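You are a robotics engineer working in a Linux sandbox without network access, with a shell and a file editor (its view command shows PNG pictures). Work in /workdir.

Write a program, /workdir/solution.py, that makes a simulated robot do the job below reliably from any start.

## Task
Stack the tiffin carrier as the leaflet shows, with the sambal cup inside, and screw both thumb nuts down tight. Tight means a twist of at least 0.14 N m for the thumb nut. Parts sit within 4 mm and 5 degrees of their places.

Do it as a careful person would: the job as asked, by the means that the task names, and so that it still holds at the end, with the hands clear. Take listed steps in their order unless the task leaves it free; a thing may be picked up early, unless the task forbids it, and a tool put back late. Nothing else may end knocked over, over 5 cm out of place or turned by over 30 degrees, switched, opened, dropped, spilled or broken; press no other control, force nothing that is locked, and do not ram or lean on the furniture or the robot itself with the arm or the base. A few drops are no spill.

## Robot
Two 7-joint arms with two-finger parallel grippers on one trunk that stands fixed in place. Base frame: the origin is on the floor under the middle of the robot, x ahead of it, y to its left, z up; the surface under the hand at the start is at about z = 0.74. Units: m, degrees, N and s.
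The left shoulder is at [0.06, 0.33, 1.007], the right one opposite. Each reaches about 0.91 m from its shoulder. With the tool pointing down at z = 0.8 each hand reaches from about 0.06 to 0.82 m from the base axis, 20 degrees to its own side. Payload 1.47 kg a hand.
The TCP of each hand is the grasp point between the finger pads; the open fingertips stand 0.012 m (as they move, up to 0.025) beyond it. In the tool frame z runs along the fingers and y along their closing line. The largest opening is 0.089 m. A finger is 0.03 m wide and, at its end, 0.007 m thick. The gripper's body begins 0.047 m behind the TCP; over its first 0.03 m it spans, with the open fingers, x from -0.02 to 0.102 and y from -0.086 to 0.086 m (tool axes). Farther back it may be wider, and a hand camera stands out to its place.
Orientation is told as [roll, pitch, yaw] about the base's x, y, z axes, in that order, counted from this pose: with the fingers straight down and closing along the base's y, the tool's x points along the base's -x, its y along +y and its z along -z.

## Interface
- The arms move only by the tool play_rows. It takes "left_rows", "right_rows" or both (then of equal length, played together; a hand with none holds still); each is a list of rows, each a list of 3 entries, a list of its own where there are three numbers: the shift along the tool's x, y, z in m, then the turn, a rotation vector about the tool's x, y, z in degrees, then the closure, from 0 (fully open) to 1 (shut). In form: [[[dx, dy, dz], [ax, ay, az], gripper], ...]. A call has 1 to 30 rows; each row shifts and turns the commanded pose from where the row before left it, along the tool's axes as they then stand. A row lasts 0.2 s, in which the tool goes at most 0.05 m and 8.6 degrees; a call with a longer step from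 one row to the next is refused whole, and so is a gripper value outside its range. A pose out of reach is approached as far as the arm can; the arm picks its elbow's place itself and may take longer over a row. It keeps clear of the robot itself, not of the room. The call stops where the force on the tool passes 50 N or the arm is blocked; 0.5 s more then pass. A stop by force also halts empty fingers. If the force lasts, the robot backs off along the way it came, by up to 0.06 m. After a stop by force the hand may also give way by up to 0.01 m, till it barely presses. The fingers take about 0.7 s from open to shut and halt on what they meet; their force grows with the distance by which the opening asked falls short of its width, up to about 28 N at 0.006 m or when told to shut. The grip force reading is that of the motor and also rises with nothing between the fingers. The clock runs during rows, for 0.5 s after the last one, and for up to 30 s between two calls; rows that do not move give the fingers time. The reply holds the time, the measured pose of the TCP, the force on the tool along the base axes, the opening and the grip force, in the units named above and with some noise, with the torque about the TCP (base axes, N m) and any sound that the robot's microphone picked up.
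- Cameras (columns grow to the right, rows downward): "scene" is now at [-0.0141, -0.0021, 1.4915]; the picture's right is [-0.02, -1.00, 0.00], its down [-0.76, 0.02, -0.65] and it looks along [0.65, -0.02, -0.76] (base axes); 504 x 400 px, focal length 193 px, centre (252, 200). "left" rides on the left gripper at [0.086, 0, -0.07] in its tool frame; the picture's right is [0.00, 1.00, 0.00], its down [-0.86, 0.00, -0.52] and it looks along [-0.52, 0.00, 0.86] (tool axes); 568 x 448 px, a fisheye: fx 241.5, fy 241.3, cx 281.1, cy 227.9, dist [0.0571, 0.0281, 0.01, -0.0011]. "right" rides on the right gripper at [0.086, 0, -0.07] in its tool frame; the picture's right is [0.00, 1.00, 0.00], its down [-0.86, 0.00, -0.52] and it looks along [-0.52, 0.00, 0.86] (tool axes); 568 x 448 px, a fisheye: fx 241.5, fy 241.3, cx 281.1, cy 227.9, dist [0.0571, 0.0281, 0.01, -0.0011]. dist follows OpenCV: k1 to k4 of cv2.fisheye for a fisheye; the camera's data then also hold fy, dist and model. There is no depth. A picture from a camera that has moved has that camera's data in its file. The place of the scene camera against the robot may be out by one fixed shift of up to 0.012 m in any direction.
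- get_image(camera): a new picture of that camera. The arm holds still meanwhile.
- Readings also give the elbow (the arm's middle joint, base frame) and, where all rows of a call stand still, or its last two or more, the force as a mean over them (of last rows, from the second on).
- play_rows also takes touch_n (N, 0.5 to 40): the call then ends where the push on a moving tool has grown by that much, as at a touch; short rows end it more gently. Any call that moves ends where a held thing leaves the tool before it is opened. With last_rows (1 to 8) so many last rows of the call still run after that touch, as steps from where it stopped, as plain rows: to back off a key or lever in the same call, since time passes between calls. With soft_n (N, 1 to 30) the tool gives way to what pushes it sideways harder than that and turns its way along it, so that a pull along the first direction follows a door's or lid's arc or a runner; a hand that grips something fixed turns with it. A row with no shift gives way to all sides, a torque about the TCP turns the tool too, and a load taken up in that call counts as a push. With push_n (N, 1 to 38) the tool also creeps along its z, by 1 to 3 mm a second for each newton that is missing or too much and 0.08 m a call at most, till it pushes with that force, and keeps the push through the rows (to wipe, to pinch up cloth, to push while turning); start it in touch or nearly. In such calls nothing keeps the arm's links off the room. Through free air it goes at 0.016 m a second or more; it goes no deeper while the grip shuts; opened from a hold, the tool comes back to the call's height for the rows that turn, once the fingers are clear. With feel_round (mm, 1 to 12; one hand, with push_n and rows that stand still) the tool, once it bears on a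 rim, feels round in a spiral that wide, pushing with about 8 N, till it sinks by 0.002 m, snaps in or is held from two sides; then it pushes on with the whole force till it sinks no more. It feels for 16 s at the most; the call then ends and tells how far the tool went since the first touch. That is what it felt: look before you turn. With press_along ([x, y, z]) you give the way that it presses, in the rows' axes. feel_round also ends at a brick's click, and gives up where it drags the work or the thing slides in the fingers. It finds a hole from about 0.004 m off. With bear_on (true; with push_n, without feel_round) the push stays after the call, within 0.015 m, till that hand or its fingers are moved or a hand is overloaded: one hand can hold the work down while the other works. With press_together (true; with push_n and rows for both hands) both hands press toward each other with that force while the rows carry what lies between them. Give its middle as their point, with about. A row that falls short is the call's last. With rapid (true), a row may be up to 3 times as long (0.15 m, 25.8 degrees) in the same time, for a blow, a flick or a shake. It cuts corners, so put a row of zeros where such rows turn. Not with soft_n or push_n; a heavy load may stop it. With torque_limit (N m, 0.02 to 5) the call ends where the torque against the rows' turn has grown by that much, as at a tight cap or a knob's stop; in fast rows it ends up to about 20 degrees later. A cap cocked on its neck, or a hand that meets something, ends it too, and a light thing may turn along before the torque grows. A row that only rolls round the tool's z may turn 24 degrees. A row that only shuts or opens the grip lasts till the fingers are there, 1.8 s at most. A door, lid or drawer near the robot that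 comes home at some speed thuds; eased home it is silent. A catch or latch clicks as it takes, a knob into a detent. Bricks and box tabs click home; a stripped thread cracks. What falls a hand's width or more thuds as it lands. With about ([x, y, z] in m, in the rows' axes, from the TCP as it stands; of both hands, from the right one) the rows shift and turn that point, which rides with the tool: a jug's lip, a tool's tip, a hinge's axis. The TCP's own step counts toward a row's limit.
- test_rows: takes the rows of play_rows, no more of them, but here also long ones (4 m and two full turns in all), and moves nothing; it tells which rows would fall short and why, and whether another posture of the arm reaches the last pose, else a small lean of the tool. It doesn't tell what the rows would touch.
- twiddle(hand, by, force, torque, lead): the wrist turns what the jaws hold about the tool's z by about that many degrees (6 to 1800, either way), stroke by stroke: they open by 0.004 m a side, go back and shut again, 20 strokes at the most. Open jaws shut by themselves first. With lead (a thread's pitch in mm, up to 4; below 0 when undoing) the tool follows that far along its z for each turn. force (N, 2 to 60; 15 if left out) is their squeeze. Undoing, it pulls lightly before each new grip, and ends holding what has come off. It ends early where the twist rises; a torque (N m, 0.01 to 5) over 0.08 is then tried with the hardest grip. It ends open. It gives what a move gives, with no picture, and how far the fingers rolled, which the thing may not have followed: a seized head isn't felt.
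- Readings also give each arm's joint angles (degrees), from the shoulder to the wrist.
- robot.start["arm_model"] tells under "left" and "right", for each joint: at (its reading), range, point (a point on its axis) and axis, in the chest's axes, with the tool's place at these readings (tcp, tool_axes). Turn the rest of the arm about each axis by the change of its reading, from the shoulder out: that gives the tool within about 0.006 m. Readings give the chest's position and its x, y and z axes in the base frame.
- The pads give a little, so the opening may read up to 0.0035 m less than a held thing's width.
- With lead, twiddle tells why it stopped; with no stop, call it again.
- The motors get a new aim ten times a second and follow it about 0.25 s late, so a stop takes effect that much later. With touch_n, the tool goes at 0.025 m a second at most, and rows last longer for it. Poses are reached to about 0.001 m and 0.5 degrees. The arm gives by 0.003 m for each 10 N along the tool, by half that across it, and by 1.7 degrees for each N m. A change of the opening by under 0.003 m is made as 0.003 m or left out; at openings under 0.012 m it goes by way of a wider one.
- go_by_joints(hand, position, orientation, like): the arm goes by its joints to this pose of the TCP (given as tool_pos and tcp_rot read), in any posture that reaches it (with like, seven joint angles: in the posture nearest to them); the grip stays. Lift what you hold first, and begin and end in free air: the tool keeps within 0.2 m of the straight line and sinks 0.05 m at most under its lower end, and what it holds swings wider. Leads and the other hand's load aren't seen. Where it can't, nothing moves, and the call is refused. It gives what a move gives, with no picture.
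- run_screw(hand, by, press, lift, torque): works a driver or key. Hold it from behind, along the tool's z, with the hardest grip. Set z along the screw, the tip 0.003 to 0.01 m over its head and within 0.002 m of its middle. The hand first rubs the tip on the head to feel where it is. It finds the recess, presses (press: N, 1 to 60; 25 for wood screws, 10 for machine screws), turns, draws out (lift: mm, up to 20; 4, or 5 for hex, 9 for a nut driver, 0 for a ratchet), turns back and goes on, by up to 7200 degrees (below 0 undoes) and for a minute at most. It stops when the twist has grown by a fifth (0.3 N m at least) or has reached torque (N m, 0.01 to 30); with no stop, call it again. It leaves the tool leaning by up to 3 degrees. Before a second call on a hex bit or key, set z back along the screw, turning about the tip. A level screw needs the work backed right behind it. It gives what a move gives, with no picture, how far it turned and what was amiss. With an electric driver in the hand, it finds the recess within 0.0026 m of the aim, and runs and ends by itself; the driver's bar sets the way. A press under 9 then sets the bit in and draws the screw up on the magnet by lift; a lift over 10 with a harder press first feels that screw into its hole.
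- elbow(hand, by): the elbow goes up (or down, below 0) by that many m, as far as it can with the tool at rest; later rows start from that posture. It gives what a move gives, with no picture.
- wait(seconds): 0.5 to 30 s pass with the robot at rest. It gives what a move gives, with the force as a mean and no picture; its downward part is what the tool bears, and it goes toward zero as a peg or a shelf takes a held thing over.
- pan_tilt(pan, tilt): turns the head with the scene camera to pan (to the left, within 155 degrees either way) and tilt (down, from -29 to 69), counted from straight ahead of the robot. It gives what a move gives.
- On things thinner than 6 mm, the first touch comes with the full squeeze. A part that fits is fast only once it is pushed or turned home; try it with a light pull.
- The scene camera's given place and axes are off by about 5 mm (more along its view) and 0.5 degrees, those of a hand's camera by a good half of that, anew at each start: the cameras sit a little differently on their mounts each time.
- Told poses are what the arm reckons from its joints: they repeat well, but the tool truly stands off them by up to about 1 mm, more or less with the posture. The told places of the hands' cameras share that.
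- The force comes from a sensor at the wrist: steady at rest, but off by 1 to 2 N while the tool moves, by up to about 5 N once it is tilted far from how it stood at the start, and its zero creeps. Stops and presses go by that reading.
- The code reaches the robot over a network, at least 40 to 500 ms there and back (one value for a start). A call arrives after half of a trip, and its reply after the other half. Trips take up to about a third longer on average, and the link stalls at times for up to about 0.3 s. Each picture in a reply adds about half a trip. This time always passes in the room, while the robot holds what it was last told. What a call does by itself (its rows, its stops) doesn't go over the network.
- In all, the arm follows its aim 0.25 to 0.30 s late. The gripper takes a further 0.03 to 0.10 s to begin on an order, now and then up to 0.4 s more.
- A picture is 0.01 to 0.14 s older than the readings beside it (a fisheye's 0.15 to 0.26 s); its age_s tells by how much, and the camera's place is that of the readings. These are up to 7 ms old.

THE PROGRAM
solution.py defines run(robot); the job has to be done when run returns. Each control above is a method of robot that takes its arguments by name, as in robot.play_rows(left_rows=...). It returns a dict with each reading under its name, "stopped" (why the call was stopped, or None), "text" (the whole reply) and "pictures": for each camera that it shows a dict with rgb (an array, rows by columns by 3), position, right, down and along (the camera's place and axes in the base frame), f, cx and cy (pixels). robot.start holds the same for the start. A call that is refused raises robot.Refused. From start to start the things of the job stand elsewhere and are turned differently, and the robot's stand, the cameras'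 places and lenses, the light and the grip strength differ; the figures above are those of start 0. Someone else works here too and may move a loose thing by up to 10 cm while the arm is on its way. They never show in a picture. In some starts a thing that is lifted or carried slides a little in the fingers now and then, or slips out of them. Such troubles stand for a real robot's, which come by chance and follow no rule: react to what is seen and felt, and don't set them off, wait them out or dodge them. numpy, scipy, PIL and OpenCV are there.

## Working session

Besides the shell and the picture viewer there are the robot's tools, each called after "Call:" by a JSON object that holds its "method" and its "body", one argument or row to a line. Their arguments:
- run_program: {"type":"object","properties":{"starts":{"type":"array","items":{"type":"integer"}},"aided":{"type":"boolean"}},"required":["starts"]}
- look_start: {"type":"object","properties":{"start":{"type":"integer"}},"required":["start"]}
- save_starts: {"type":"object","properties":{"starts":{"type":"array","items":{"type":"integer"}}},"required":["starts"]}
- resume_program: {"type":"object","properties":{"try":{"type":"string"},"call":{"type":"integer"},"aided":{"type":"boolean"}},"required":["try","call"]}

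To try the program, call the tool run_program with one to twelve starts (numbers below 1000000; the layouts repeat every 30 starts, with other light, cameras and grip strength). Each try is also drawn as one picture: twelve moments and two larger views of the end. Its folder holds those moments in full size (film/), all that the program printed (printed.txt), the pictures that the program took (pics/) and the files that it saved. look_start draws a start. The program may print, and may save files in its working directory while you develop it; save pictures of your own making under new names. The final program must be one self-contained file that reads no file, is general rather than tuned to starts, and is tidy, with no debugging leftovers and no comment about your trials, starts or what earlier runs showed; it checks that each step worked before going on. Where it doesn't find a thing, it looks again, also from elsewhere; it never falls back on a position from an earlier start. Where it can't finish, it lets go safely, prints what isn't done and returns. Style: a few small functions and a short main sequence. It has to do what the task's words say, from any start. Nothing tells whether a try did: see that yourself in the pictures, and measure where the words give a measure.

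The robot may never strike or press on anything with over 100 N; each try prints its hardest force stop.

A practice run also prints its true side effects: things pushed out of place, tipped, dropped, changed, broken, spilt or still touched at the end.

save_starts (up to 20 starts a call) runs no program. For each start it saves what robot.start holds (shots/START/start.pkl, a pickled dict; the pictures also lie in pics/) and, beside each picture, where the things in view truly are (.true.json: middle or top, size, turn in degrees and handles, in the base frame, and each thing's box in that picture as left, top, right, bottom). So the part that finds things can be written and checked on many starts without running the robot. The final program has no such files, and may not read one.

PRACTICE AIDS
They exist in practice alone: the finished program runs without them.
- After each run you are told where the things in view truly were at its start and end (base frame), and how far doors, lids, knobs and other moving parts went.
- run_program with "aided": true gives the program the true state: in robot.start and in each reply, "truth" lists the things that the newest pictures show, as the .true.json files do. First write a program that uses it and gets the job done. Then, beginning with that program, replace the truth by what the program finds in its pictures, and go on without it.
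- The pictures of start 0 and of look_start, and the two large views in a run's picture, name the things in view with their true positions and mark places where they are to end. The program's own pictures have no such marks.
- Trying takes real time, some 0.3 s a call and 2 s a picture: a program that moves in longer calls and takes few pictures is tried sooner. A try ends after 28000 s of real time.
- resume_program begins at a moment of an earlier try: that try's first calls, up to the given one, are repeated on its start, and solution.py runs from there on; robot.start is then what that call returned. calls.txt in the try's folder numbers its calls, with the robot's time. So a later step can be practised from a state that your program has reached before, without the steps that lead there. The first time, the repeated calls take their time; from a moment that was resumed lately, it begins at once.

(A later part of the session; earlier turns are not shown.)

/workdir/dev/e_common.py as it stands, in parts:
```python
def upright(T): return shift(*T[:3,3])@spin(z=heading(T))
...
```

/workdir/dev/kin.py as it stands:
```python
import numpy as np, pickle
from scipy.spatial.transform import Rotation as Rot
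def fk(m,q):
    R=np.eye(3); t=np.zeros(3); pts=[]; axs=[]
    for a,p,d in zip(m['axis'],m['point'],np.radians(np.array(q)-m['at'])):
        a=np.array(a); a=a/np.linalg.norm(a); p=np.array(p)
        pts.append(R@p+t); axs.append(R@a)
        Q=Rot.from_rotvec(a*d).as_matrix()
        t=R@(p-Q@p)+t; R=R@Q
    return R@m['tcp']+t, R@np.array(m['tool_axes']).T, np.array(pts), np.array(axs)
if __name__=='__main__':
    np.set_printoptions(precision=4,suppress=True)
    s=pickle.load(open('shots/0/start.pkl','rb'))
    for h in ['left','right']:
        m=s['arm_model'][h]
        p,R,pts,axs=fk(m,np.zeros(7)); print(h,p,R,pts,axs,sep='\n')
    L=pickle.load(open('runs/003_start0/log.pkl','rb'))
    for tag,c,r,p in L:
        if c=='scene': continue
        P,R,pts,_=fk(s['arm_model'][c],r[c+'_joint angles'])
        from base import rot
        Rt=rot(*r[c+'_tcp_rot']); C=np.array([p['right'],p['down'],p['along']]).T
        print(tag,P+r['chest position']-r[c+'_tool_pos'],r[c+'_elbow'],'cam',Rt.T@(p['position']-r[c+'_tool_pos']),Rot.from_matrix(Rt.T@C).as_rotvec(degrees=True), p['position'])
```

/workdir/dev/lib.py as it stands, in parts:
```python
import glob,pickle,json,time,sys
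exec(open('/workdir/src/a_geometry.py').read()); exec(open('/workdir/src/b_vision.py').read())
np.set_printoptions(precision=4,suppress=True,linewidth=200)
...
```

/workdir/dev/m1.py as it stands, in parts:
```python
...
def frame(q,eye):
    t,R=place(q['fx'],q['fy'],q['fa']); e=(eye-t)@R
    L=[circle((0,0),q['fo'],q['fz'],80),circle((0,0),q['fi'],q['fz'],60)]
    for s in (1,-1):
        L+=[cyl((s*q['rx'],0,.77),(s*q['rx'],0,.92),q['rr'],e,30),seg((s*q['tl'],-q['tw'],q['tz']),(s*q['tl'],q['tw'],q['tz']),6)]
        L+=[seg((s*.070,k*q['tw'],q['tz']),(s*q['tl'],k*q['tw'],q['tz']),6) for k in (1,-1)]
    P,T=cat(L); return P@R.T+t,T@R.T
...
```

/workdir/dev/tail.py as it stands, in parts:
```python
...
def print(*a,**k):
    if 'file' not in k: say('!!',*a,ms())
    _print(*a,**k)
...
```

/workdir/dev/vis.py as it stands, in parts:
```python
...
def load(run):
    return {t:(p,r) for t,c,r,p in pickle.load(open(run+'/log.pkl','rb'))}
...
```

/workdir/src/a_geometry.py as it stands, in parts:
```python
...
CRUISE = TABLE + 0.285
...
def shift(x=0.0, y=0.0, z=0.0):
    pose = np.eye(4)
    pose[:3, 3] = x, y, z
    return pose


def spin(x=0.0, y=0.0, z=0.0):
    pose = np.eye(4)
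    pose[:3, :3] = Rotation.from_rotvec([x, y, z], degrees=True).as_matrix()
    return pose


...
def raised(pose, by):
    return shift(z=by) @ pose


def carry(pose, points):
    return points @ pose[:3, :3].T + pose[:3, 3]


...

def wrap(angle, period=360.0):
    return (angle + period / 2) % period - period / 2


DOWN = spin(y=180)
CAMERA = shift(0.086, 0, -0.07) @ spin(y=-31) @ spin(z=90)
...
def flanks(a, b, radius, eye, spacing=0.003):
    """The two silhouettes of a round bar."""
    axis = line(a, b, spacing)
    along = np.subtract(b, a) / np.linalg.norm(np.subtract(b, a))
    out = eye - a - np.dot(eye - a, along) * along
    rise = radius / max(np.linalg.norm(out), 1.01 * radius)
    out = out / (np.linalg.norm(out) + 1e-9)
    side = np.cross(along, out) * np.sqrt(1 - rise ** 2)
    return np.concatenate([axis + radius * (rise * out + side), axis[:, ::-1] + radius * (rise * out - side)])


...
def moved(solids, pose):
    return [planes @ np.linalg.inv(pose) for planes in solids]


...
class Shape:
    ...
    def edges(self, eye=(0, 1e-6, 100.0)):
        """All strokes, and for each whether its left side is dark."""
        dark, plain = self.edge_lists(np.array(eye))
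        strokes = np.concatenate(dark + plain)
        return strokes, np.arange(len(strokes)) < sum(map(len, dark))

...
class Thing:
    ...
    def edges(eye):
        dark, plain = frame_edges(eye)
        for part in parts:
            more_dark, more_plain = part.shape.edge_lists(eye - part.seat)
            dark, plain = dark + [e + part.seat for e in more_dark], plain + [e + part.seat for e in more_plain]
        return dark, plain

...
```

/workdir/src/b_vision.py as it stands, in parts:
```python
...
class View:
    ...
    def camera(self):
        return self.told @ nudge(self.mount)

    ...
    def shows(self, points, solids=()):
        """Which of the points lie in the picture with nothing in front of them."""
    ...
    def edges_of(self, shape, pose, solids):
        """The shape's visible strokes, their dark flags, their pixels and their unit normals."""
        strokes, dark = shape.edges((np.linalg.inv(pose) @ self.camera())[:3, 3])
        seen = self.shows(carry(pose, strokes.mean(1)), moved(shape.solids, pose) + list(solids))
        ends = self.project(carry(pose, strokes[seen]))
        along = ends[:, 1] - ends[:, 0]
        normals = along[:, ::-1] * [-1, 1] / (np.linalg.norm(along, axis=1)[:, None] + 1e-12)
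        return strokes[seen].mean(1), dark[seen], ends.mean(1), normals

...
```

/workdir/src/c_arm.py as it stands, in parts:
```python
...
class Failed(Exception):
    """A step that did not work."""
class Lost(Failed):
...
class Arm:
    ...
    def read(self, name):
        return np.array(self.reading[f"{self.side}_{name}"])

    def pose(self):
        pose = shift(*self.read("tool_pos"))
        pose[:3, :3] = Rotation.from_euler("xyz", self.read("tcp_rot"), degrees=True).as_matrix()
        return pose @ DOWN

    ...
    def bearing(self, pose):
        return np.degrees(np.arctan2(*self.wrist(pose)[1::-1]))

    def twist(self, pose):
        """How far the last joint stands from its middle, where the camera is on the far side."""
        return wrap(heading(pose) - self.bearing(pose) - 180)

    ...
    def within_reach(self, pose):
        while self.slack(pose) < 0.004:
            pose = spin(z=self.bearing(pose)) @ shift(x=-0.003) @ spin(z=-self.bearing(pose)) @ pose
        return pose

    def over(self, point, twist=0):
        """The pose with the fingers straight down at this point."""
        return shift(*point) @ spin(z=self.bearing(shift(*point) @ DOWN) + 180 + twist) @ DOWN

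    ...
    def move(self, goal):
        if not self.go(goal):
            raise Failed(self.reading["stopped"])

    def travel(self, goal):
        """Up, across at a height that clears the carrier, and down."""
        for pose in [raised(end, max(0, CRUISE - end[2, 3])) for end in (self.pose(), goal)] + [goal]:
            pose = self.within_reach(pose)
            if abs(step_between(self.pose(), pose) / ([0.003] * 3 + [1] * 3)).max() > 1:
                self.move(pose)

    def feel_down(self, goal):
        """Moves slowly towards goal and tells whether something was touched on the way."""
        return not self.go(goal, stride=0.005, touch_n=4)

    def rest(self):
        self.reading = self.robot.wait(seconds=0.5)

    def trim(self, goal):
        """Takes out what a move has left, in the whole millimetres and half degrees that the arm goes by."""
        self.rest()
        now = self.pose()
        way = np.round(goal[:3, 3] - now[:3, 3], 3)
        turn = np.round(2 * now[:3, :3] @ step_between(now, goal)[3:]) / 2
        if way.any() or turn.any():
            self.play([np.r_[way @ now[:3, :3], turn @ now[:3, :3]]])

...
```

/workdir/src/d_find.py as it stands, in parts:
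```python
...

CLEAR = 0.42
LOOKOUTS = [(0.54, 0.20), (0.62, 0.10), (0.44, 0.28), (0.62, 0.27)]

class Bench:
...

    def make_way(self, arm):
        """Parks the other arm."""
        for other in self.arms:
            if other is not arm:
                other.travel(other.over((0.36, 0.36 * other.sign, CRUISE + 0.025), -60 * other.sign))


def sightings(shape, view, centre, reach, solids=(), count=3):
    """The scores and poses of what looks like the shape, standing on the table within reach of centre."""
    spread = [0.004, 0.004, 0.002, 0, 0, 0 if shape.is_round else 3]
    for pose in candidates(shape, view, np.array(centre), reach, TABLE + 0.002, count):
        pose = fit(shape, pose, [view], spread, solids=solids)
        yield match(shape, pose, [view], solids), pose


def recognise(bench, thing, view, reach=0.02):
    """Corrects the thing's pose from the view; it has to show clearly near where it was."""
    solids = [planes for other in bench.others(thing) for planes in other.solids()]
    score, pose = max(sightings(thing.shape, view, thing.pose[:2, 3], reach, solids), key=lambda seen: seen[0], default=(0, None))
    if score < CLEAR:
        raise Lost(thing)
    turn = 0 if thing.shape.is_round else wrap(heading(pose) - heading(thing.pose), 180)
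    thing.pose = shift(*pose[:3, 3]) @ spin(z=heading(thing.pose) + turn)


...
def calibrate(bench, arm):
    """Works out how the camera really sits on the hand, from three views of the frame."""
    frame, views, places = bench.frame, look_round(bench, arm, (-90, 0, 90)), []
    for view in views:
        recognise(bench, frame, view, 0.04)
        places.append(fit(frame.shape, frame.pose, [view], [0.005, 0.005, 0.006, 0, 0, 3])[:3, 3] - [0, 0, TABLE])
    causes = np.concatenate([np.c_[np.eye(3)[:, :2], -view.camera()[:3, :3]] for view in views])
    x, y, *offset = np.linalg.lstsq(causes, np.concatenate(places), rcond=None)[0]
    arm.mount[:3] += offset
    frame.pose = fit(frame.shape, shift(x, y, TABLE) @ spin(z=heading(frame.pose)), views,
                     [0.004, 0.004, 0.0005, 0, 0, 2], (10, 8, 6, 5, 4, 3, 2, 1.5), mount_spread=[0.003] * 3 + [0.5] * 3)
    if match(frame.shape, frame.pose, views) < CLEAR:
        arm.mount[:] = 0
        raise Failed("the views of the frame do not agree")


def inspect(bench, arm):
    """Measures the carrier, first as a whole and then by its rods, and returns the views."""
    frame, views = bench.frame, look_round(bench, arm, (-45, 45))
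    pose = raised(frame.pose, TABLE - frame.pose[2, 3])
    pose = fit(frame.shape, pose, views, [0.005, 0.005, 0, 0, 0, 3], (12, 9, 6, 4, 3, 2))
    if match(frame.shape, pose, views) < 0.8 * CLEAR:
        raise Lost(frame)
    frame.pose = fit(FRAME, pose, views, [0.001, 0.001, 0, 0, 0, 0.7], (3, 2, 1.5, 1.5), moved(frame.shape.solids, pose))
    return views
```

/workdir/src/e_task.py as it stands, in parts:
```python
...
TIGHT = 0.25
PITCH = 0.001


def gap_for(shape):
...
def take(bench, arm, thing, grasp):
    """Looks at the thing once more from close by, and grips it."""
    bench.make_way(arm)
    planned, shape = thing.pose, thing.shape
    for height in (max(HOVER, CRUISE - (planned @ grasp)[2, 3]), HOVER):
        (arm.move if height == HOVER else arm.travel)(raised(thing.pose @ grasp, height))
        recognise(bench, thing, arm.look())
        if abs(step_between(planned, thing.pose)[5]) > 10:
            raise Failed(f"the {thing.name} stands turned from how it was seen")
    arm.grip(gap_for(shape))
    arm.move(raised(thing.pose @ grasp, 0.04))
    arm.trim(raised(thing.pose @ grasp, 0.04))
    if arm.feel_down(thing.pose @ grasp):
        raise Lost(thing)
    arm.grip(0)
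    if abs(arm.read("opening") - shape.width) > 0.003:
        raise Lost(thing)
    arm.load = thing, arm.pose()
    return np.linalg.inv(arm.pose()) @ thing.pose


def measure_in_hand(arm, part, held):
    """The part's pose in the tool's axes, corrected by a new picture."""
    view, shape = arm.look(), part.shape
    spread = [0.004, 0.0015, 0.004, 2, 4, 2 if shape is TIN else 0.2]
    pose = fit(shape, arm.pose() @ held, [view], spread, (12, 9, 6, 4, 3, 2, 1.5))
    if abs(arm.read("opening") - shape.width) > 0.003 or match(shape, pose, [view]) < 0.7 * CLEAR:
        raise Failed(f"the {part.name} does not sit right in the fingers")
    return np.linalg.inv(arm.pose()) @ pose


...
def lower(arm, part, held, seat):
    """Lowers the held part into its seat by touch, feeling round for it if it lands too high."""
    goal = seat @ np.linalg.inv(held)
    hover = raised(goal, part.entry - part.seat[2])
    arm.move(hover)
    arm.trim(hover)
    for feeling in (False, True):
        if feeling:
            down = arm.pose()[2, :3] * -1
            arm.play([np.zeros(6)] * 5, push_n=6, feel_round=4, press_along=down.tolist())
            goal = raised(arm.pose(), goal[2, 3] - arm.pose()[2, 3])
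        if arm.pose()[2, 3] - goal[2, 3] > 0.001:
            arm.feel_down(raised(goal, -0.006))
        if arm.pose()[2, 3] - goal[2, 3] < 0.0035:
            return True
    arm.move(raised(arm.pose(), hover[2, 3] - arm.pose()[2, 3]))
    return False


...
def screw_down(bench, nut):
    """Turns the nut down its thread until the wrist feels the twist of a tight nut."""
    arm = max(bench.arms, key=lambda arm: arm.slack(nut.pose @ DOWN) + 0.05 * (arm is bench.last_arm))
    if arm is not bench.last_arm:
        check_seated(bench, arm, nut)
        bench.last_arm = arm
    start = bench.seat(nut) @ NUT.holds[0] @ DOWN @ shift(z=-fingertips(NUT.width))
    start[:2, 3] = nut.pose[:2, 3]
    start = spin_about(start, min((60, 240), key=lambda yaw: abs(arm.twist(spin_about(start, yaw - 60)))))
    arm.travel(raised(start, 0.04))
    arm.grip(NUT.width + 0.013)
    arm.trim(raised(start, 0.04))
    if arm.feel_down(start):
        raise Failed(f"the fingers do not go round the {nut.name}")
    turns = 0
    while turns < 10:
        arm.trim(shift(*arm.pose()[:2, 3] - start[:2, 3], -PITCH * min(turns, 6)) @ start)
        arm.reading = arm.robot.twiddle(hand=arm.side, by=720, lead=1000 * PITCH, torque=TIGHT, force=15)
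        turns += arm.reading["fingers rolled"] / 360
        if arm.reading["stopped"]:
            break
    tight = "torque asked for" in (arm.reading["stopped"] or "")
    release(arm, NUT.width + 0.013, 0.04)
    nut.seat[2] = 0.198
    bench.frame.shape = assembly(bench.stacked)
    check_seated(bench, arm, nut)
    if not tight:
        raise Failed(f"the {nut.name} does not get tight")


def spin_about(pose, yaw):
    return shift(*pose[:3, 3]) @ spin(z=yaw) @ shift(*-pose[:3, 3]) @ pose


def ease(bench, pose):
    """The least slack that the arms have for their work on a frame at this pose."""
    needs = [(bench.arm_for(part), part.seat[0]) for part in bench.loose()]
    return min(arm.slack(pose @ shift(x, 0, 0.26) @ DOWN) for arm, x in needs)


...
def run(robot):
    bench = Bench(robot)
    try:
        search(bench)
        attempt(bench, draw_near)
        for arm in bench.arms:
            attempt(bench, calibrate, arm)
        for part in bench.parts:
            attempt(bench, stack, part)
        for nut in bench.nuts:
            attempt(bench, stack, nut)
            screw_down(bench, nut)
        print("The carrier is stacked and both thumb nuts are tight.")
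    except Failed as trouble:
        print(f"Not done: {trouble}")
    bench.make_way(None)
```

View /workdir/view/a.png

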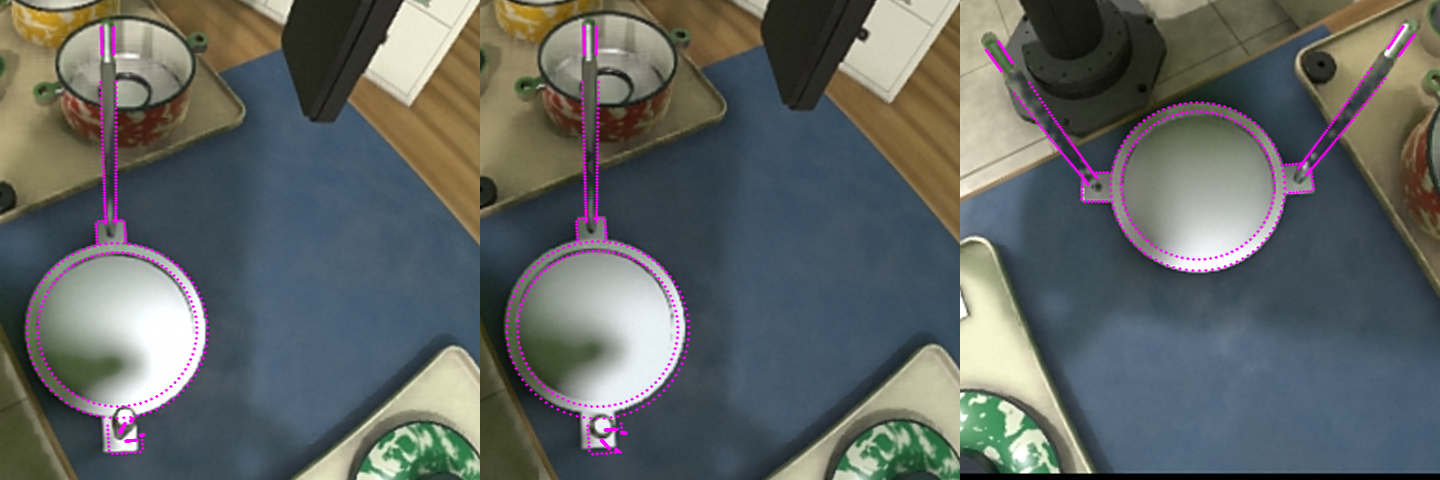

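```bash
cd /workdir/dev; cat > t12.py <<'EOF'
from lib import *
from kin import fk
from scipy.optimize import least_squares
exec(open('../src/c_arm.py').read())
st=pickle.load(open('../shots/6/start.pkl','rb'))
class R: start=st
for side in ('left','right'):
  a=Arm(R,side); m=st['arm_model'][side]; ch=np.array([0,0,1.007]); sg=a.sign
  def ik(T,like):
    def f(q):
        p,Rm,_,_=fk(m,q); return np.r_[(p+ch-T[:3,3])*1e4,Rotation.from_matrix(Rm.T@T[:3,:3]).as_rotvec(degrees=True)*20,(q-like)*.01]
    return least_squares(f,np.array(like,float)).x
  for bias in (0,20,40):
    like=lambda T: [-sg*a.bearing(T),20,bias,80,0,80,sg*a.twist(T)]
    W={'park':a.over((.48,.19*sg,1.05),0),'frame':a.over((.59,-.09*sg,1.025),45),'tin':a.over((.72,.25*sg,1.025),-120),'nut':a.over((.555,.337*sg,1.025),0),'nearnut':a.over((.43,.2*sg,1.025),100),'look':a.over((.54,.2*sg,1.14))@spin(y=31)@shift(*-CAMERA[:3,3])}
    Q={k:ik(T,like(T)) for k,T in W.items()}
    def hous(q):
        _,_,pts,ax=fk(m,q); return (pts[3][1]*sg+.15*abs(ax[3][1]))
    print(side,bias,{k:(Q[k].round().astype(int).tolist(),round(hous(Q[k]),3)) for k in Q} if side=='left' else '')
    o=''
    for i,j in itertools.combinations(W,2):
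        ps=np.array([fk(m,Q[i]+(Q[j]-Q[i])*t)[0]+ch for t in np.linspace(0,1,21)]); tl=max(np.degrees(np.arccos(-fk(m,Q[i]+(Q[j]-Q[i])*t)[1][2,2]-1e-9)) for t in np.linspace(0,1,21))
        ln=ps[0]+(ps[-1]-ps[0])*np.linspace(0,1,21)[:,None]; d=ps-ln
        o+=f' {i}-{j}:z{d[:,2].min()*1e3:.0f}/{d[:,2].max()*1e3:.0f},xy{np.hypot(d[:,0],d[:,1]).max()*1e3:.0f}'
    if side=='left': print(o)
EOF
python3 t12.py | sed 's/np.float64//g'
```

```text
left 0 {'park': ([18, -7, 0, 111, 0, 76, 0], (0.467)), 'frame': ([38, 56, 0, 23, 0, 100, 45], (0.279)), 'tin': ([7, 49, 0, 34, 0, 96, -120], (0.448)), 'nut': ([-1, 3, 0, 104, 0, 73, 0], (0.481)), 'nearnut': ([19, -17, 0, 124, 0, 72, 100], (0.483)), 'look': ([15, -24, 0, 141, 0, 32, 0], (0.494))}
 park-frame:z0/38,xy46 park-tin:z0/31,xy29 park-nut:z0/1,xy8 park-nearnut:z0/1,xy0 park-look:z-5/0,xy7 frame-tin:z0/0,xy26 frame-nut:z0/26,xy71 frame-nearnut:z0/52,xy53 frame-look:z0/57,xy70 tin-nut:z0/20,xy23 tin-nearnut:z0/44,xy36 tin-look:z0/48,xy45 nut-nearnut:z0/4,xy12 nut-look:z0/0,xy11 nearnut-look:z-7/0,xy7
left 20 {'park': ([9, -7, 9, 111, 1, 76, -1], (0.463)), 'frame': ([38, 56, 0, 23, 0, 100, 45], (0.278)), 'tin': ([4, 50, 10, 34, -7, 96, -118], (0.451)), 'nut': ([-11, 3, 10, 104, -1, 73, 0], (0.484)), 'nearnut': ([11, -17, 8, 124, 2, 72, 98], (0.472)), 'look': ([8, -24, 7, 141, 5, 32, -4], (0.48))}
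 park-frame:z0/39,xy50 park-tin:z0/33,xy32 park-nut:z0/1,xy8 park-nearnut:z0/1,xy0 park-look:z-5/0,xy8 frame-tin:z-0/0,xy26 frame-nut:z0/26,xy75 frame-nearnut:z0/53,xy55 frame-look:z0/59,xy69 tin-nut:z0/22,xy23 tin-nearnut:z0/45,xy40 tin-look:z0/48,xy54 nut-nearnut:z0/4,xy12 nut-look:z-0/0,xy14 nearnut-look:z-7/0,xy7
left 40 {'park': ([-1, -8, 18, 111, 2, 76, -2], (0.457)), 'frame': ([38, 56, 0, 23, 0, 100, 45], (0.278)), 'tin': ([1, 50, 19, 34, -15, 97, -116], (0.451)), 'nut': ([-21, 3, 21, 104, -1, 73, 1], (0.486)), 'nearnut': ([2, -17, 15, 124, 5, 72, 96], (0.461)), 'look': ([1, -25, 13, 141, 11, 32, -8], (0.465))}
 park-frame:z0/43,xy54 park-tin:z0/37,xy35 park-nut:z0/1,xy8 park-nearnut:z0/1,xy1 park-look:z-6/0,xy11 frame-tin:z-2/0,xy26 frame-nut:z0/29,xy80 frame-nearnut:z0/58,xy57 frame-look:z0/63,xy68 tin-nut:z0/26,xy23 tin-nearnut:z0/49,xy46 tin-look:z0/51,xy69 nut-nearnut:z0/3,xy12 nut-look:z-2/0,xy17 nearnut-look:z-8/0,xy8
right 0 
right 20 
right 40 /workdir/dev/t12.py:22: RuntimeWarning: invalid value encountered in arccos
  ps=np.array([fk(m,Q[i]+(Q[j]-Q[i])*t)[0]+ch for t in np.linspace(0,1,21)]); tl=max(np.degrees(np.arccos(-fk(m,Q[i]+(Q[j]-Q[i])*t)[1][2,2]-1e-9)) for t in np.linspace(0,1,21))
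```

```bash
cd /workdir && python3 - <<'EOF'
s=open('src/b_vision.py').read()
s=s.replace('''        strokes, dark = shape.edges((np.linalg.inv(pose) @ self.camera())[:3, 3])
        seen = self.shows(carry(pose, strokes.mean(1)), moved(shape.solids, pose) + list(solids))
''','''        eye = (np.linalg.inv(pose) @ self.camera())[:3, 3]
        strokes, dark = shape.edges(eye)
        end_on = abs((unit(strokes[:, 1] - strokes[:, 0]) * unit(strokes[:, 0] - eye)).sum(1)) > 0.99
        seen = self.shows(carry(pose, strokes.mean(1)), moved(shape.solids, pose) + list(solids)) & ~end_on
''')
s=s.replace('''        along = ends[:, 1] - ends[:, 0]
        normals = along[:, ::-1] * [-1, 1] / (np.linalg.norm(along, axis=1)[:, None] + 1e-12)
''','''        normals = unit(ends[:, 1] - ends[:, 0])[:, ::-1] * [-1, 1]
''')
open('src/b_vision.py','w').write(s)

s=open('src/a_geometry.py').read()
s=s.replace('''def wrap(angle''','''def unit(vectors):
    return vectors / (np.linalg.norm(vectors, axis=-1, keepdims=True) + 1e-12)


def spin_about(pose, yaw):
    """The pose turned on the spot, about the upright."""
    return shift(*pose[:3, 3]) @ spin(z=yaw) @ shift(*-pose[:3, 3]) @ pose


def wrap(angle''')
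s=s.replace("along = np.subtract(b, a) / np.linalg.norm(np.subtract(b, a))","along = unit(np.subtract(b, a))")
s=s.replace("    out = out / (np.linalg.norm(out) + 1e-9)\n","    out = unit(out)\n")
open('src/a_geometry.py','w').write(s)

s=open('src/c_arm.py').read()
a=s.index('    def travel'); b=s.index('    def feel_down')
s=s[:a]+'''    def swing(self, goal):
        """A move by the joints that ends with the elbow up and a little inward, away from the walls."""
        like = [-self.sign * self.bearing(goal), 20, 40, 80, 0, 80, self.sign * self.twist(goal)]
        orientation = Rotation.from_matrix((goal @ DOWN)[:3, :3]).as_euler("xyz", degrees=True)
        try:
            self.reading = self.robot.go_by_joints(hand=self.side, position=goal[:3, 3].tolist(),
                                                   orientation=orientation.tolist(), like=list(map(float, like)))
        except self.robot.Refused:
            return self.move(goal)
        if self.reading["stopped"]:
            raise Failed(self.reading["stopped"])

    def travel(self, goal):
        """Up, across at a height that clears the carrier, and down."""
        below = CRUISE - self.pose()[2, 3]
        if below > (0.003 if self.load else 0.02):
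            self.move(self.within_reach(raised(self.pose(), below)))
        below = max(0, CRUISE - goal[2, 3])
        (self.move if self.load else self.swing)(self.within_reach(raised(goal, below)))
        if below > 0.001:
            self.move(self.within_reach(goal))

'''+s[b:]
s=s.replace('''        self.rest()
        now = self.pose()
''','''        self.move(goal)
        self.rest()
        now = self.pose()
''')
s=s.replace('''        """Takes out what a move has left, in the whole millimetres and half degrees that the arm goes by."""''','''        """Moves, then takes out what is left, in the whole millimetres and half degrees that the arm goes by."""''')
s=s.replace('def trim','def settle')
open('src/c_arm.py','w').write(s)

s=open('src/d_find.py').read()
a=s.index('    def make_way'); b=s.index('\n\ndef sightings')
s=s[:a]+'''    def make_way(self, arm):
        """Parks the other arm beside the frame."""
        lane = 0 if self.frame.pose is None else self.frame.pose[1, 3]
        for other in self.arms:
            _, y, z = other.pose()[:3, 3]
            if other is not arm and ((y - lane) * other.sign < 0.28 or z < CRUISE - 0.01):
                other.travel(other.over((0.48, lane + 0.30 * other.sign, CRUISE + 0.025)))
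'''+s[b:]
s=s.replace("def recognise(bench, thing, view, reach=0.02):","def recognise(bench, thing, view, reach=0.02, least=CLEAR):")
s=s.replace("    if score < CLEAR:\n        raise Lost(thing)","    if score < least:\n        raise Lost(thing)")
s=s.replace("recognise(bench, frame, view, 0.04)","recognise(bench, frame, view, 0.04, FAINT)")
s=s.replace("CLEAR = 0.42\n","CLEAR, FAINT = 0.42, 0.28\n").replace("0.8 * CLEAR","FAINT")
open('src/d_find.py','w').write(s)

s=open('src/e_task.py').read()
s=s.replace("0.7 * CLEAR","FAINT")
s=s.replace("""    arm.move(raised(thing.pose @ grasp, 0.04))
    arm.trim(raised(thing.pose @ grasp, 0.04))
""","""    arm.settle(raised(thing.pose @ grasp, 0.04))
""")
s=s.replace("""    arm.move(hover)
    arm.trim(hover)
""","""    arm.settle(hover)
""")
a=s.index('def spin_about'); b=s.index('def ease')
s=s[:a]+s[b:]
s=s.replace("""    start = spin_about(start, min((60, 240), key=lambda yaw: abs(arm.twist(spin_about(start, yaw - 60)))))
""","""    start = spin_about(start, min((0, 180), key=lambda yaw: abs(arm.twist(spin_about(start, yaw)))) - STROKE / 2)
""")
s=s.replace("PITCH = 0.001\n","PITCH = 0.001\nSTROKE = 120\n")
s=s.replace("arm.trim(","arm.settle(")
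s=s.replace("""    bench.make_way(None)
""","""    try:
        bench.make_way(None)
    except Failed as trouble:
        print(f"A hand could not be parked: {trouble}")
""")
open('src/e_task.py','w').write(s)
EOF
dev/mk.sh src/*.py dev/harness.py dev/tail.py
```

```text
1000 solution.py
```

Call:
{"method": "run_program", "body": {
  "starts": [6,21,28,2],
  "aided": true
}}

```text
start 6: the program ran to its end; ended at 843 s after 479 calls; force stops 0; side effects: none; picture: runs/013_start6/film.png
truly, at the start (base frame, m): carrier frame middle [0.645, -0.113, 0.847], turned -139.0 degrees; green tiffin tin middle [0.71, -0.468, 0.773], turned 0.0 degrees; yellow tiffin tin middle [0.715, 0.245, 0.773], turned 0.0 degrees; red tiffin tin middle [0.715, 0.095, 0.773], turned 0.0 degrees; sambal cup middle [0.595, 0.17, 0.761], turned 180.0 degrees; tiffin lid middle [0.735, -0.325, 0.76], turned 180.0 degrees; carrying handle middle [0.585, -0.38, 0.769], turned -90.0 degrees; thumb nut middle [0.555, 0.337, 0.748], turned -103.0 degrees; thumb nut middle [0.585, 0.085, 0.752], turned 180.0 degrees
truly, at the end (base frame, m): carrier frame middle [0.591, -0.075, 0.847], turned -129.0 degrees; green tiffin tin middle [0.591, -0.075, 0.774], turned 51.0 degrees; yellow tiffin tin middle [0.591, -0.074, 0.826], turned 51.0 degrees; red tiffin tin middle [0.59, -0.075, 0.878], turned 51.0 degrees; tiffin lid middle [0.59, -0.075, 0.917], turned -159.0 degrees; carrying handle middle [0.591, -0.075, 0.958], turned 51.0 degrees; thumb nut middle [0.555, 0.337, 0.748], turned -103.0 degrees; thumb nut middle [0.64, -0.014, 0.946], turned 112.0 degrees; cream tray middle [0.68, -0.4, 0.747], turned -90.0 degrees; beige tray middle [0.681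, 0.169, 0.747], turned -90.0 degrees; hall door lever middle [0.189, 0.522, 1.021], turned to -0.0 degrees (shut 0.0, open 40.0)
truly, parts that move: hall door lever turns from 0 (shut) to 40 (open) degrees: -0 at the start, -0 to -0 on the way, -0 at the end
stack: the red tin is not where it was seen
stack: the second thumb nut is not where it was seen
stack: the second thumb nut is not where it was seen
stack: the second thumb nut is not where it was seen
stack: the second thumb nut is not where it was seen
Not done: the second thumb nut is not where it was seen

start 21: the program ran to its end; ended at 775 s after 436 calls; force stops 0; side effects: none; picture: runs/013_start21/film.png
truly, at the start (base frame, m): carrier frame middle [0.757, -0.014, 0.847], turned 131.0 degrees; green tiffin tin middle [0.76, -0.368, 0.773], turned 0.0 degrees; yellow tiffin tin middle [0.76, 0.348, 0.773], turned -3.0 degrees; red tiffin tin middle [0.752, 0.198, 0.773], turned -3.0 degrees; sambal cup middle [0.636, 0.279, 0.761], turned 177.0 degrees; tiffin lid middle [0.755, -0.228, 0.76], turned -91.0 degrees; carrying handle middle [0.635, -0.28, 0.769], turned -90.0 degrees; thumb nut middle [0.63, 0.365, 0.752], turned 177.0 degrees; thumb nut middle [0.602, 0.148, 0.752], turned 79.0 degrees
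truly, at the end (base frame, m): carrier frame middle [0.638, 0.012, 0.847], turned 63.0 degrees; green tiffin tin middle [0.639, 0.012, 0.774], turned 62.0 degrees; yellow tiffin tin middle [0.637, 0.011, 0.826], turned 62.0 degrees; red tiffin tin middle [0.638, 0.011, 0.878], turned 63.0 degrees; tiffin lid middle [0.638, 0.011, 0.917], turned -59.0 degrees; carrying handle middle [0.638, 0.011, 0.958], turned -117.0 degrees; thumb nut middle [0.674, 0.081, 0.946], turned -148.0 degrees; thumb nut middle [0.602, 0.148, 0.752], turned 75.0 degrees; beige tray middle [0.705, 0.279, 0.747], turned -89.0 degrees; hall door lever middle [0.239, 0.622, 1.021], turned to -0.0 degrees (shut 0.0, open 40.0); cream tray middle [0.73, -0.3, 0.747], turned -90.0 degrees
truly, parts that move: hall door lever turns from 0 (shut) to 40 (open) degrees: -0 at the start, -0 to -0 on the way, -0 at the end
stack: stopped in row 4 (left hand): the held thing left the tool; the commanded pose is now the measured one
stack: the second thumb nut is not where it was seen
stack: the second thumb nut is not where it was seen
stack: the second thumb nut is not where it was seen
Not done: the second thumb nut is not where it was seen

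start 28: the program ran to its end; ended at 383 s after 279 calls; force stops 0; side effects: none; picture: runs/013_start28/film.png
truly, at the start (base frame, m): carrier frame middle [0.56, -0.117, 0.847], turned -80.0 degrees; green tiffin tin middle [0.627, -0.473, 0.773], turned 2.0 degrees; yellow tiffin tin middle [0.615, 0.245, 0.773], turned 0.0 degrees; red tiffin tin middle [0.615, 0.095, 0.773], turned 0.0 degrees; sambal cup middle [0.495, 0.17, 0.761], turned 180.0 degrees; tiffin lid middle [0.646, -0.329, 0.76], turned -178.0 degrees; carrying handle middle [0.498, -0.39, 0.769], turned -88.0 degrees; thumb nut middle [0.644, 0.338, 0.748], turned 12.0 degrees; thumb nut middle [0.498, 0.038, 0.752], turned -90.0 degrees; beige tray middle [0.58, 0.17, 0.747], turned -90.0 degrees; cream tray middle [0.594, -0.406, 0.747], turned -88.0 degrees; tiffin leaflet middle [0.853, 0.142, 0.873], turned -84.0 degrees
truly, at the end (base frame, m): carrier frame middle [0.572, -0.073, 0.847], turned -136.0 degrees; green tiffin tin middle [0.574, -0.073, 0.774], turned 44.0 degrees; yellow tiffin tin middle [0.573, -0.074, 0.826], turned 44.0 degrees; red tiffin tin middle [0.574, -0.073, 0.878], turned 44.0 degrees; tiffin lid middle [0.573, -0.073, 0.917], turned -164.0 degrees; carrying handle middle [0.498, -0.39, 0.769], turned -88.0 degrees; thumb nut middle [0.644, 0.338, 0.748], turned 12.0 degrees; thumb nut middle [0.498, 0.038, 0.752], turned -90.0 degrees; beige tray middle [0.58, 0.17, 0.747], turned -90.0 degrees; cream tray middle [0.594, -0.406, 0.747], turned -88.0 degrees; tiffin leaflet middle [0.853, 0.142, 0.873], turned -84.0 degrees
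stack: the handle is out of reach
stack: the handle is out of reach
stack: the handle is out of reach
stack: the handle is out of reach
Not done: the handle is out of reach

start 2: the program ran to its end; ended at 477 s after 238 calls; force stops 0; side effects: none; picture: runs/013_start2/film.png
truly, at the start (base frame, m): carrier frame middle [0.666, 0.022, 0.847], turned 170.0 degrees; green tiffin tin middle [0.727, -0.316, 0.773], turned 3.0 degrees; yellow tiffin tin middle [0.708, 0.386, 0.773], turned 3.0 degrees; red tiffin tin middle [0.717, 0.236, 0.773], turned 3.0 degrees; sambal cup middle [0.592, 0.304, 0.761], turned -177.0 degrees; tiffin lid middle [0.745, -0.172, 0.76], turned -177.0 degrees; carrying handle middle [0.598, -0.234, 0.769], turned -87.0 degrees; thumb nut middle [0.577, 0.388, 0.752], turned -177.0 degrees; thumb nut middle [0.584, 0.185, 0.752], turned 31.0 degrees; beige tray middle [0.677, 0.309, 0.747], turned -87.0 degrees; cream tray middle [0.694, -0.249, 0.747], turned -87.0 degrees
truly, at the end (base frame, m): carrier frame middle [0.591, 0.017, 0.847], turned -162.0 degrees; green tiffin tin middle [0.59, 0.016, 0.774], turned 19.0 degrees; yellow tiffin tin middle [0.6, 0.016, 0.83], turned 35.0 degrees; red tiffin tin middle [0.717, 0.236, 0.773], turned 3.0 degrees; sambal cup middle [0.592, 0.304, 0.761], turned -177.0 degrees; tiffin lid middle [0.745, -0.172, 0.76], turned -177.0 degrees; carrying handle middle [0.598, -0.234, 0.769], turned -87.0 degrees; thumb nut middle [0.577, 0.388, 0.752], turned -177.0 degrees; thumb nut middle [0.584, 0.185, 0.752], turned 31.0 degrees; beige tray middle [0.677, 0.309, 0.747], turned -87.0 degrees; cream tray middle [0.694, -0.249, 0.747], turned -87.0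 degrees
stack: the yellow tin does not go into its place
stack: the frame is not where it was seen
Not done: cannot find the frame
```

```bash
cd /workdir; grep -v "found\|hue" runs/013_start2/dev.txt | cut -c1-170 | sed -n 8,60p; echo; grep -v "found\|hue" runs/013_start21/dev.txt | cut -c1-170 | tail -22; echo;  grep -v "hue" runs/013_start6/dev.txt | cut -c1-170 | grep -A12 '!!' | grep "!!\|nut\|red" | head -40
```

```text
#54  see frame 7cal (593.4 19.7 743.7 y-147.4 t0.0) err(-1.6 6.7 3.7 y2.6) [0.42, 0.14]
#54  see frame 8cal (601.2 12.4 744.9 y-149.9 t0.0) err(6.2 -0.6 4.9 y0.1) [0.74]
#54  see frame 9cal (595.9 6.3 744.0 y-149.9 t0.0) err(0.9 -6.7 4.0 y0.1) [0.6]
#54 cal right [-2.29 -0.07  6.94 -0.31 -0.   -0.05] (595.5 11.6 740.0 y-149.8 t0.0) err(0.5 -1.4 -0.0 y0.2) [0.71]
#61  inspect right (595.6 11.6 740.0 y-149.9 t0.0) err(0.6 -1.4 0.0 y0.1) [0.71]
#64  see green tin 12take (726.6 -317.0 742.6 y2.5 t0.0) err(-0.4 -1.0 -1.4 y-0.5) [0.73]
#67  see green tin 13take (726.3 -316.6 742.8 y2.4 t0.0) err(-0.7 -0.6 -1.2 y-0.6) [0.85]
#72  took green tin right lean0 0.0064
#75  inhand 14hand [-0.6 -0.8  0.  -0.2  0.1  0.3] err(-0.5 -0.5 -0.4 y-0.3) [0.74]
#80  inhand 15hand [-0.2 -0.4 -1.3 -0.2  0.2  0.2] err(-0.2 -1.0 -0.6 y0.3) [0.71]
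#85  lower True [ 1.6  1.2 -0.3  0.  -0.3  0.2] [ 0.3 -0.7  0.2]
#96  inspect right (595.9 12.0 740.0 y-149.4 t0.0) err(-0.1 -1.0 0.0 y-0.4) [0.66]
#96 seated green tin [-1.1 -1.4 -0.9 -0.6  0.1 -0.1] [0.65] t 156.0
#104  inspect left (595.8 12.9 740.0 y-149.2 t0.0) err(-0.2 -0.1 0.0 y-0.2) [0.6]
#107  see yellow tin 20take (707.8 386.3 742.7 y3.7 t0.0) err(-0.2 0.3 -1.3 y0.7) [0.68]
#110  see yellow tin 21take (707.3 385.7 743.0 y3.7 t0.0) err(-0.7 -0.3 -1.0 y0.7) [0.77]
#115  took yellow tin left lean0 0.0064
#118  inhand 22hand [0.2 0.4 0.3 0.2 0.1 0.3] err(-0.6 -0.3 -0.2 y-0.0) [0.72]
#123  inhand 23hand [-1.1  0.2 -6.1  0.3 -0.1 -1.9] err(-0.3 0.5 0.2 y-5.8) [0.54]
#130  lower False [  7.3  -7.1 125.7  -4.3  -7.9   0.7] [-0.6 -0.3 -1.8]
#132  inhand 24hand [-2.3 -1.1 -0.4  0.  -1.4  2.3] err(2.5 -3.1 33.1 y-4.5) [0.38]
#139  lower False [ -7.9   1.4 121.2  -0.6  -0.   -1. ] [ 0.  -0.8 -1.5]
#139 !! stack: the yellow tin does not go into its place []
#154  inspect left (588.9 13.5 740.0 y-154.0 t0.0) err(-0.1 -0.5 0.0 y6.0) [0.38]
#157  see yellow tin 27take (708.4 388.7 742.6 y11.1 t0.0) err(0.4 0.7 -1.4 y0.1) [0.7]
#160  see yellow tin 28take (708.3 388.0 742.8 y11.1 t0.0) err(0.3 -0.0 -1.2 y0.1) [0.79]
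#166  took yellow tin left lean0 0.0064
#169  inhand 29hand [-0.2  0.5  0.1  0.3  0.   0.2] err(-0.6 -0.5 -0.6 y0.3) [0.74]
#174  inhand 30hand [-0.2  0.2  0.1  0.2  0.2 -0.1] err(0.6 -0.1 0.2 y-0.1) [0.79]
#181  lower False [ -6.8  -7.1 127.4  -4.7   7.3  -0.5] [-0.5 -0.4 -1.4]
#183  inhand 31hand [-3.8 -0.3  1.4 -0.9  6.7 -3.7] err(-5.0 -5.6 25.7 y-1.6) [0.53]
#189  lower True [11.9 -6.9  8.5 -5.  -6.2  1.8] [-1.7  0.4 -1.6]
#200 !! stack: the frame is not where it was seen [0.15]
#237 !! Not done: cannot find the frame [0.16, 0.1, -0.01, -0.06, 0.05, -0.04]

#305  inhand 56hand [ 1.6 -0.2  0.6 -0.5 -1.5 -0. ] err(1.0 0.3 -0.3 y0.0) [0.81]
#310  inhand 57hand [ 0.6 -0.1  0.6 -0.5 -0.8 -0. ] err(1.5 0.4 1.0 y0.0) [0.68]
#315  lower True [ 2.   0.9  0.1  0.1 -0.3  0.1] [0.7 1.1 1.1]
#325  inspect left (637.0 8.5 740.0 y61.8 t0.0) err(-0.0 -0.5 0.0 y-0.2) [0.59]
#325 seated first thumb nut [-0.1  0.5 -0.6 -1.2  0.8 -0. ] [0.79] t 473.8
#353  inspect left (638.3 11.0 740.0 y62.3 t0.0) err(0.3 -1.0 0.0 y-0.7) [0.6]
#353 seated first thumb nut [-0.1  0.6 -0.9 -0.   0.5  0. ] [0.69] t 653.0
#356  see second thumb nut 62take (602.4 148.1 742.5 y-0.0 t0.0) err(0.4 0.1 -1.5 y0.0) [0.67]
#359  see second thumb nut 63take (602.6 147.9 743.0 y-0.0 t0.0) err(0.6 -0.1 -1.0 y0.0) [0.61]
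#364  took second thumb nut left lean0 0.0299
#367  inhand 64hand [ 1.6 -0.1 -0.6  1.  -2.3  0. ] err(0.7 -1.3 -1.3 y0.0) [0.49]
#368 !! stack: stopped in row 4 (left hand): the held thing left the tool; the commanded pose is now the measured one []
#377  see second thumb nut 65take (602.9 147.9 742.7 y-0.0 t0.0) err(0.9 -0.1 -1.3 y0.0) [0.59]
#380  see second thumb nut 66take (602.7 147.2 742.8 y-0.0 t0.0) err(0.7 -0.8 -1.2 y0.0) [0.6]
#384 !! stack: the second thumb nut is not where it was seen []
#401  see second thumb nut 69take (602.8 147.5 742.7 y-0.0 t0.0) err(0.8 -0.5 -1.3 y0.0) [0.69]
#404  see second thumb nut 70take (602.5 147.3 743.1 y-0.0 t0.0) err(0.5 -0.7 -0.9 y0.0) [0.57]
#408 !! stack: the second thumb nut is not where it was seen []
#424  see second thumb nut 73take (602.9 147.7 742.8 y-0.0 t0.0) err(0.9 -0.3 -1.2 y0.0) [0.69]
#427  see second thumb nut 74take (602.8 147.3 743.6 y-0.0 t0.0) err(0.8 -0.7 -0.4 y0.0) [0.61]
#431 !! stack: the second thumb nut is not where it was seen []
#434 !! Not done: the second thumb nut is not where it was seen []

#146 !! stack: the red tin is not where it was seen []
#165  found red tin (697.7 166.8 743.4 y174.4 t0.0) err(-1.3 -0.2 -0.6 y0.4)
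#165  found first thumb nut (584.5 85.0 742.4 y-0.0 t0.0) err(-0.5 0.0 -1.6 y0.0)
#165  found second thumb nut (554.0 336.5 741.9 y-0.0 t0.0) err(-1.0 -0.5 1.9 y0.0)
#169  see red tin 32take (698.3 166.7 743.8 y174.4 t0.0) err(-0.7 -0.3 -0.2 y0.4) [0.81]
#172  see red tin 33take (698.4 166.8 743.5 y174.5 t0.0) err(-0.6 -0.2 -0.5 y0.5) [0.84]
#178  took red tin left lean0 0.0065
#393 !! stack: the second thumb nut is not where it was seen []
#405  found second thumb nut (555.3 336.1 742.3 y-0.0 t0.0) err(0.3 -0.9 2.3 y0.0)
#409  see second thumb nut 72take (555.7 336.9 742.2 y-0.0 t0.0) err(0.7 -0.1 2.2 y0.0) [0.68]
#412  see second thumb nut 73take (555.6 336.9 741.3 y-0.0 t0.0) err(0.6 -0.1 1.3 y0.0) [0.64, 0.17]
#416 !! stack: the second thumb nut is not where it was seen []
#428  found second thumb nut (554.4 335.7 742.2 y-0.0 t0.0) err(-0.6 -1.3 2.2 y0.0)
#432  see second thumb nut 76take (555.5 336.9 742.2 y-0.0 t0.0) err(0.5 -0.1 2.2 y0.0) [0.7]
#435  see second thumb nut 77take (555.9 336.8 741.6 y-0.0 t0.0) err(0.9 -0.2 1.6 y0.0) [0.7]
#440 !! stack: the second thumb nut is not where it was seen []
#462  found second thumb nut (553.4 335.9 742.1 y-0.0 t0.0) err(-1.6 -1.1 2.1 y0.0)
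#466  see second thumb nut 82take (555.2 337.0 742.2 y-0.0 t0.0) err(0.2 -0.0 2.2 y0.0) [0.68]
#469  see second thumb nut 83take (555.7 336.6 741.7 y-0.0 t0.0) err(0.7 -0.4 1.7 y0.0) [0.65, 0.14]
#474 !! stack: the second thumb nut is not where it was seen []
#477 !! Not done: the second thumb nut is not where it was seen []
```

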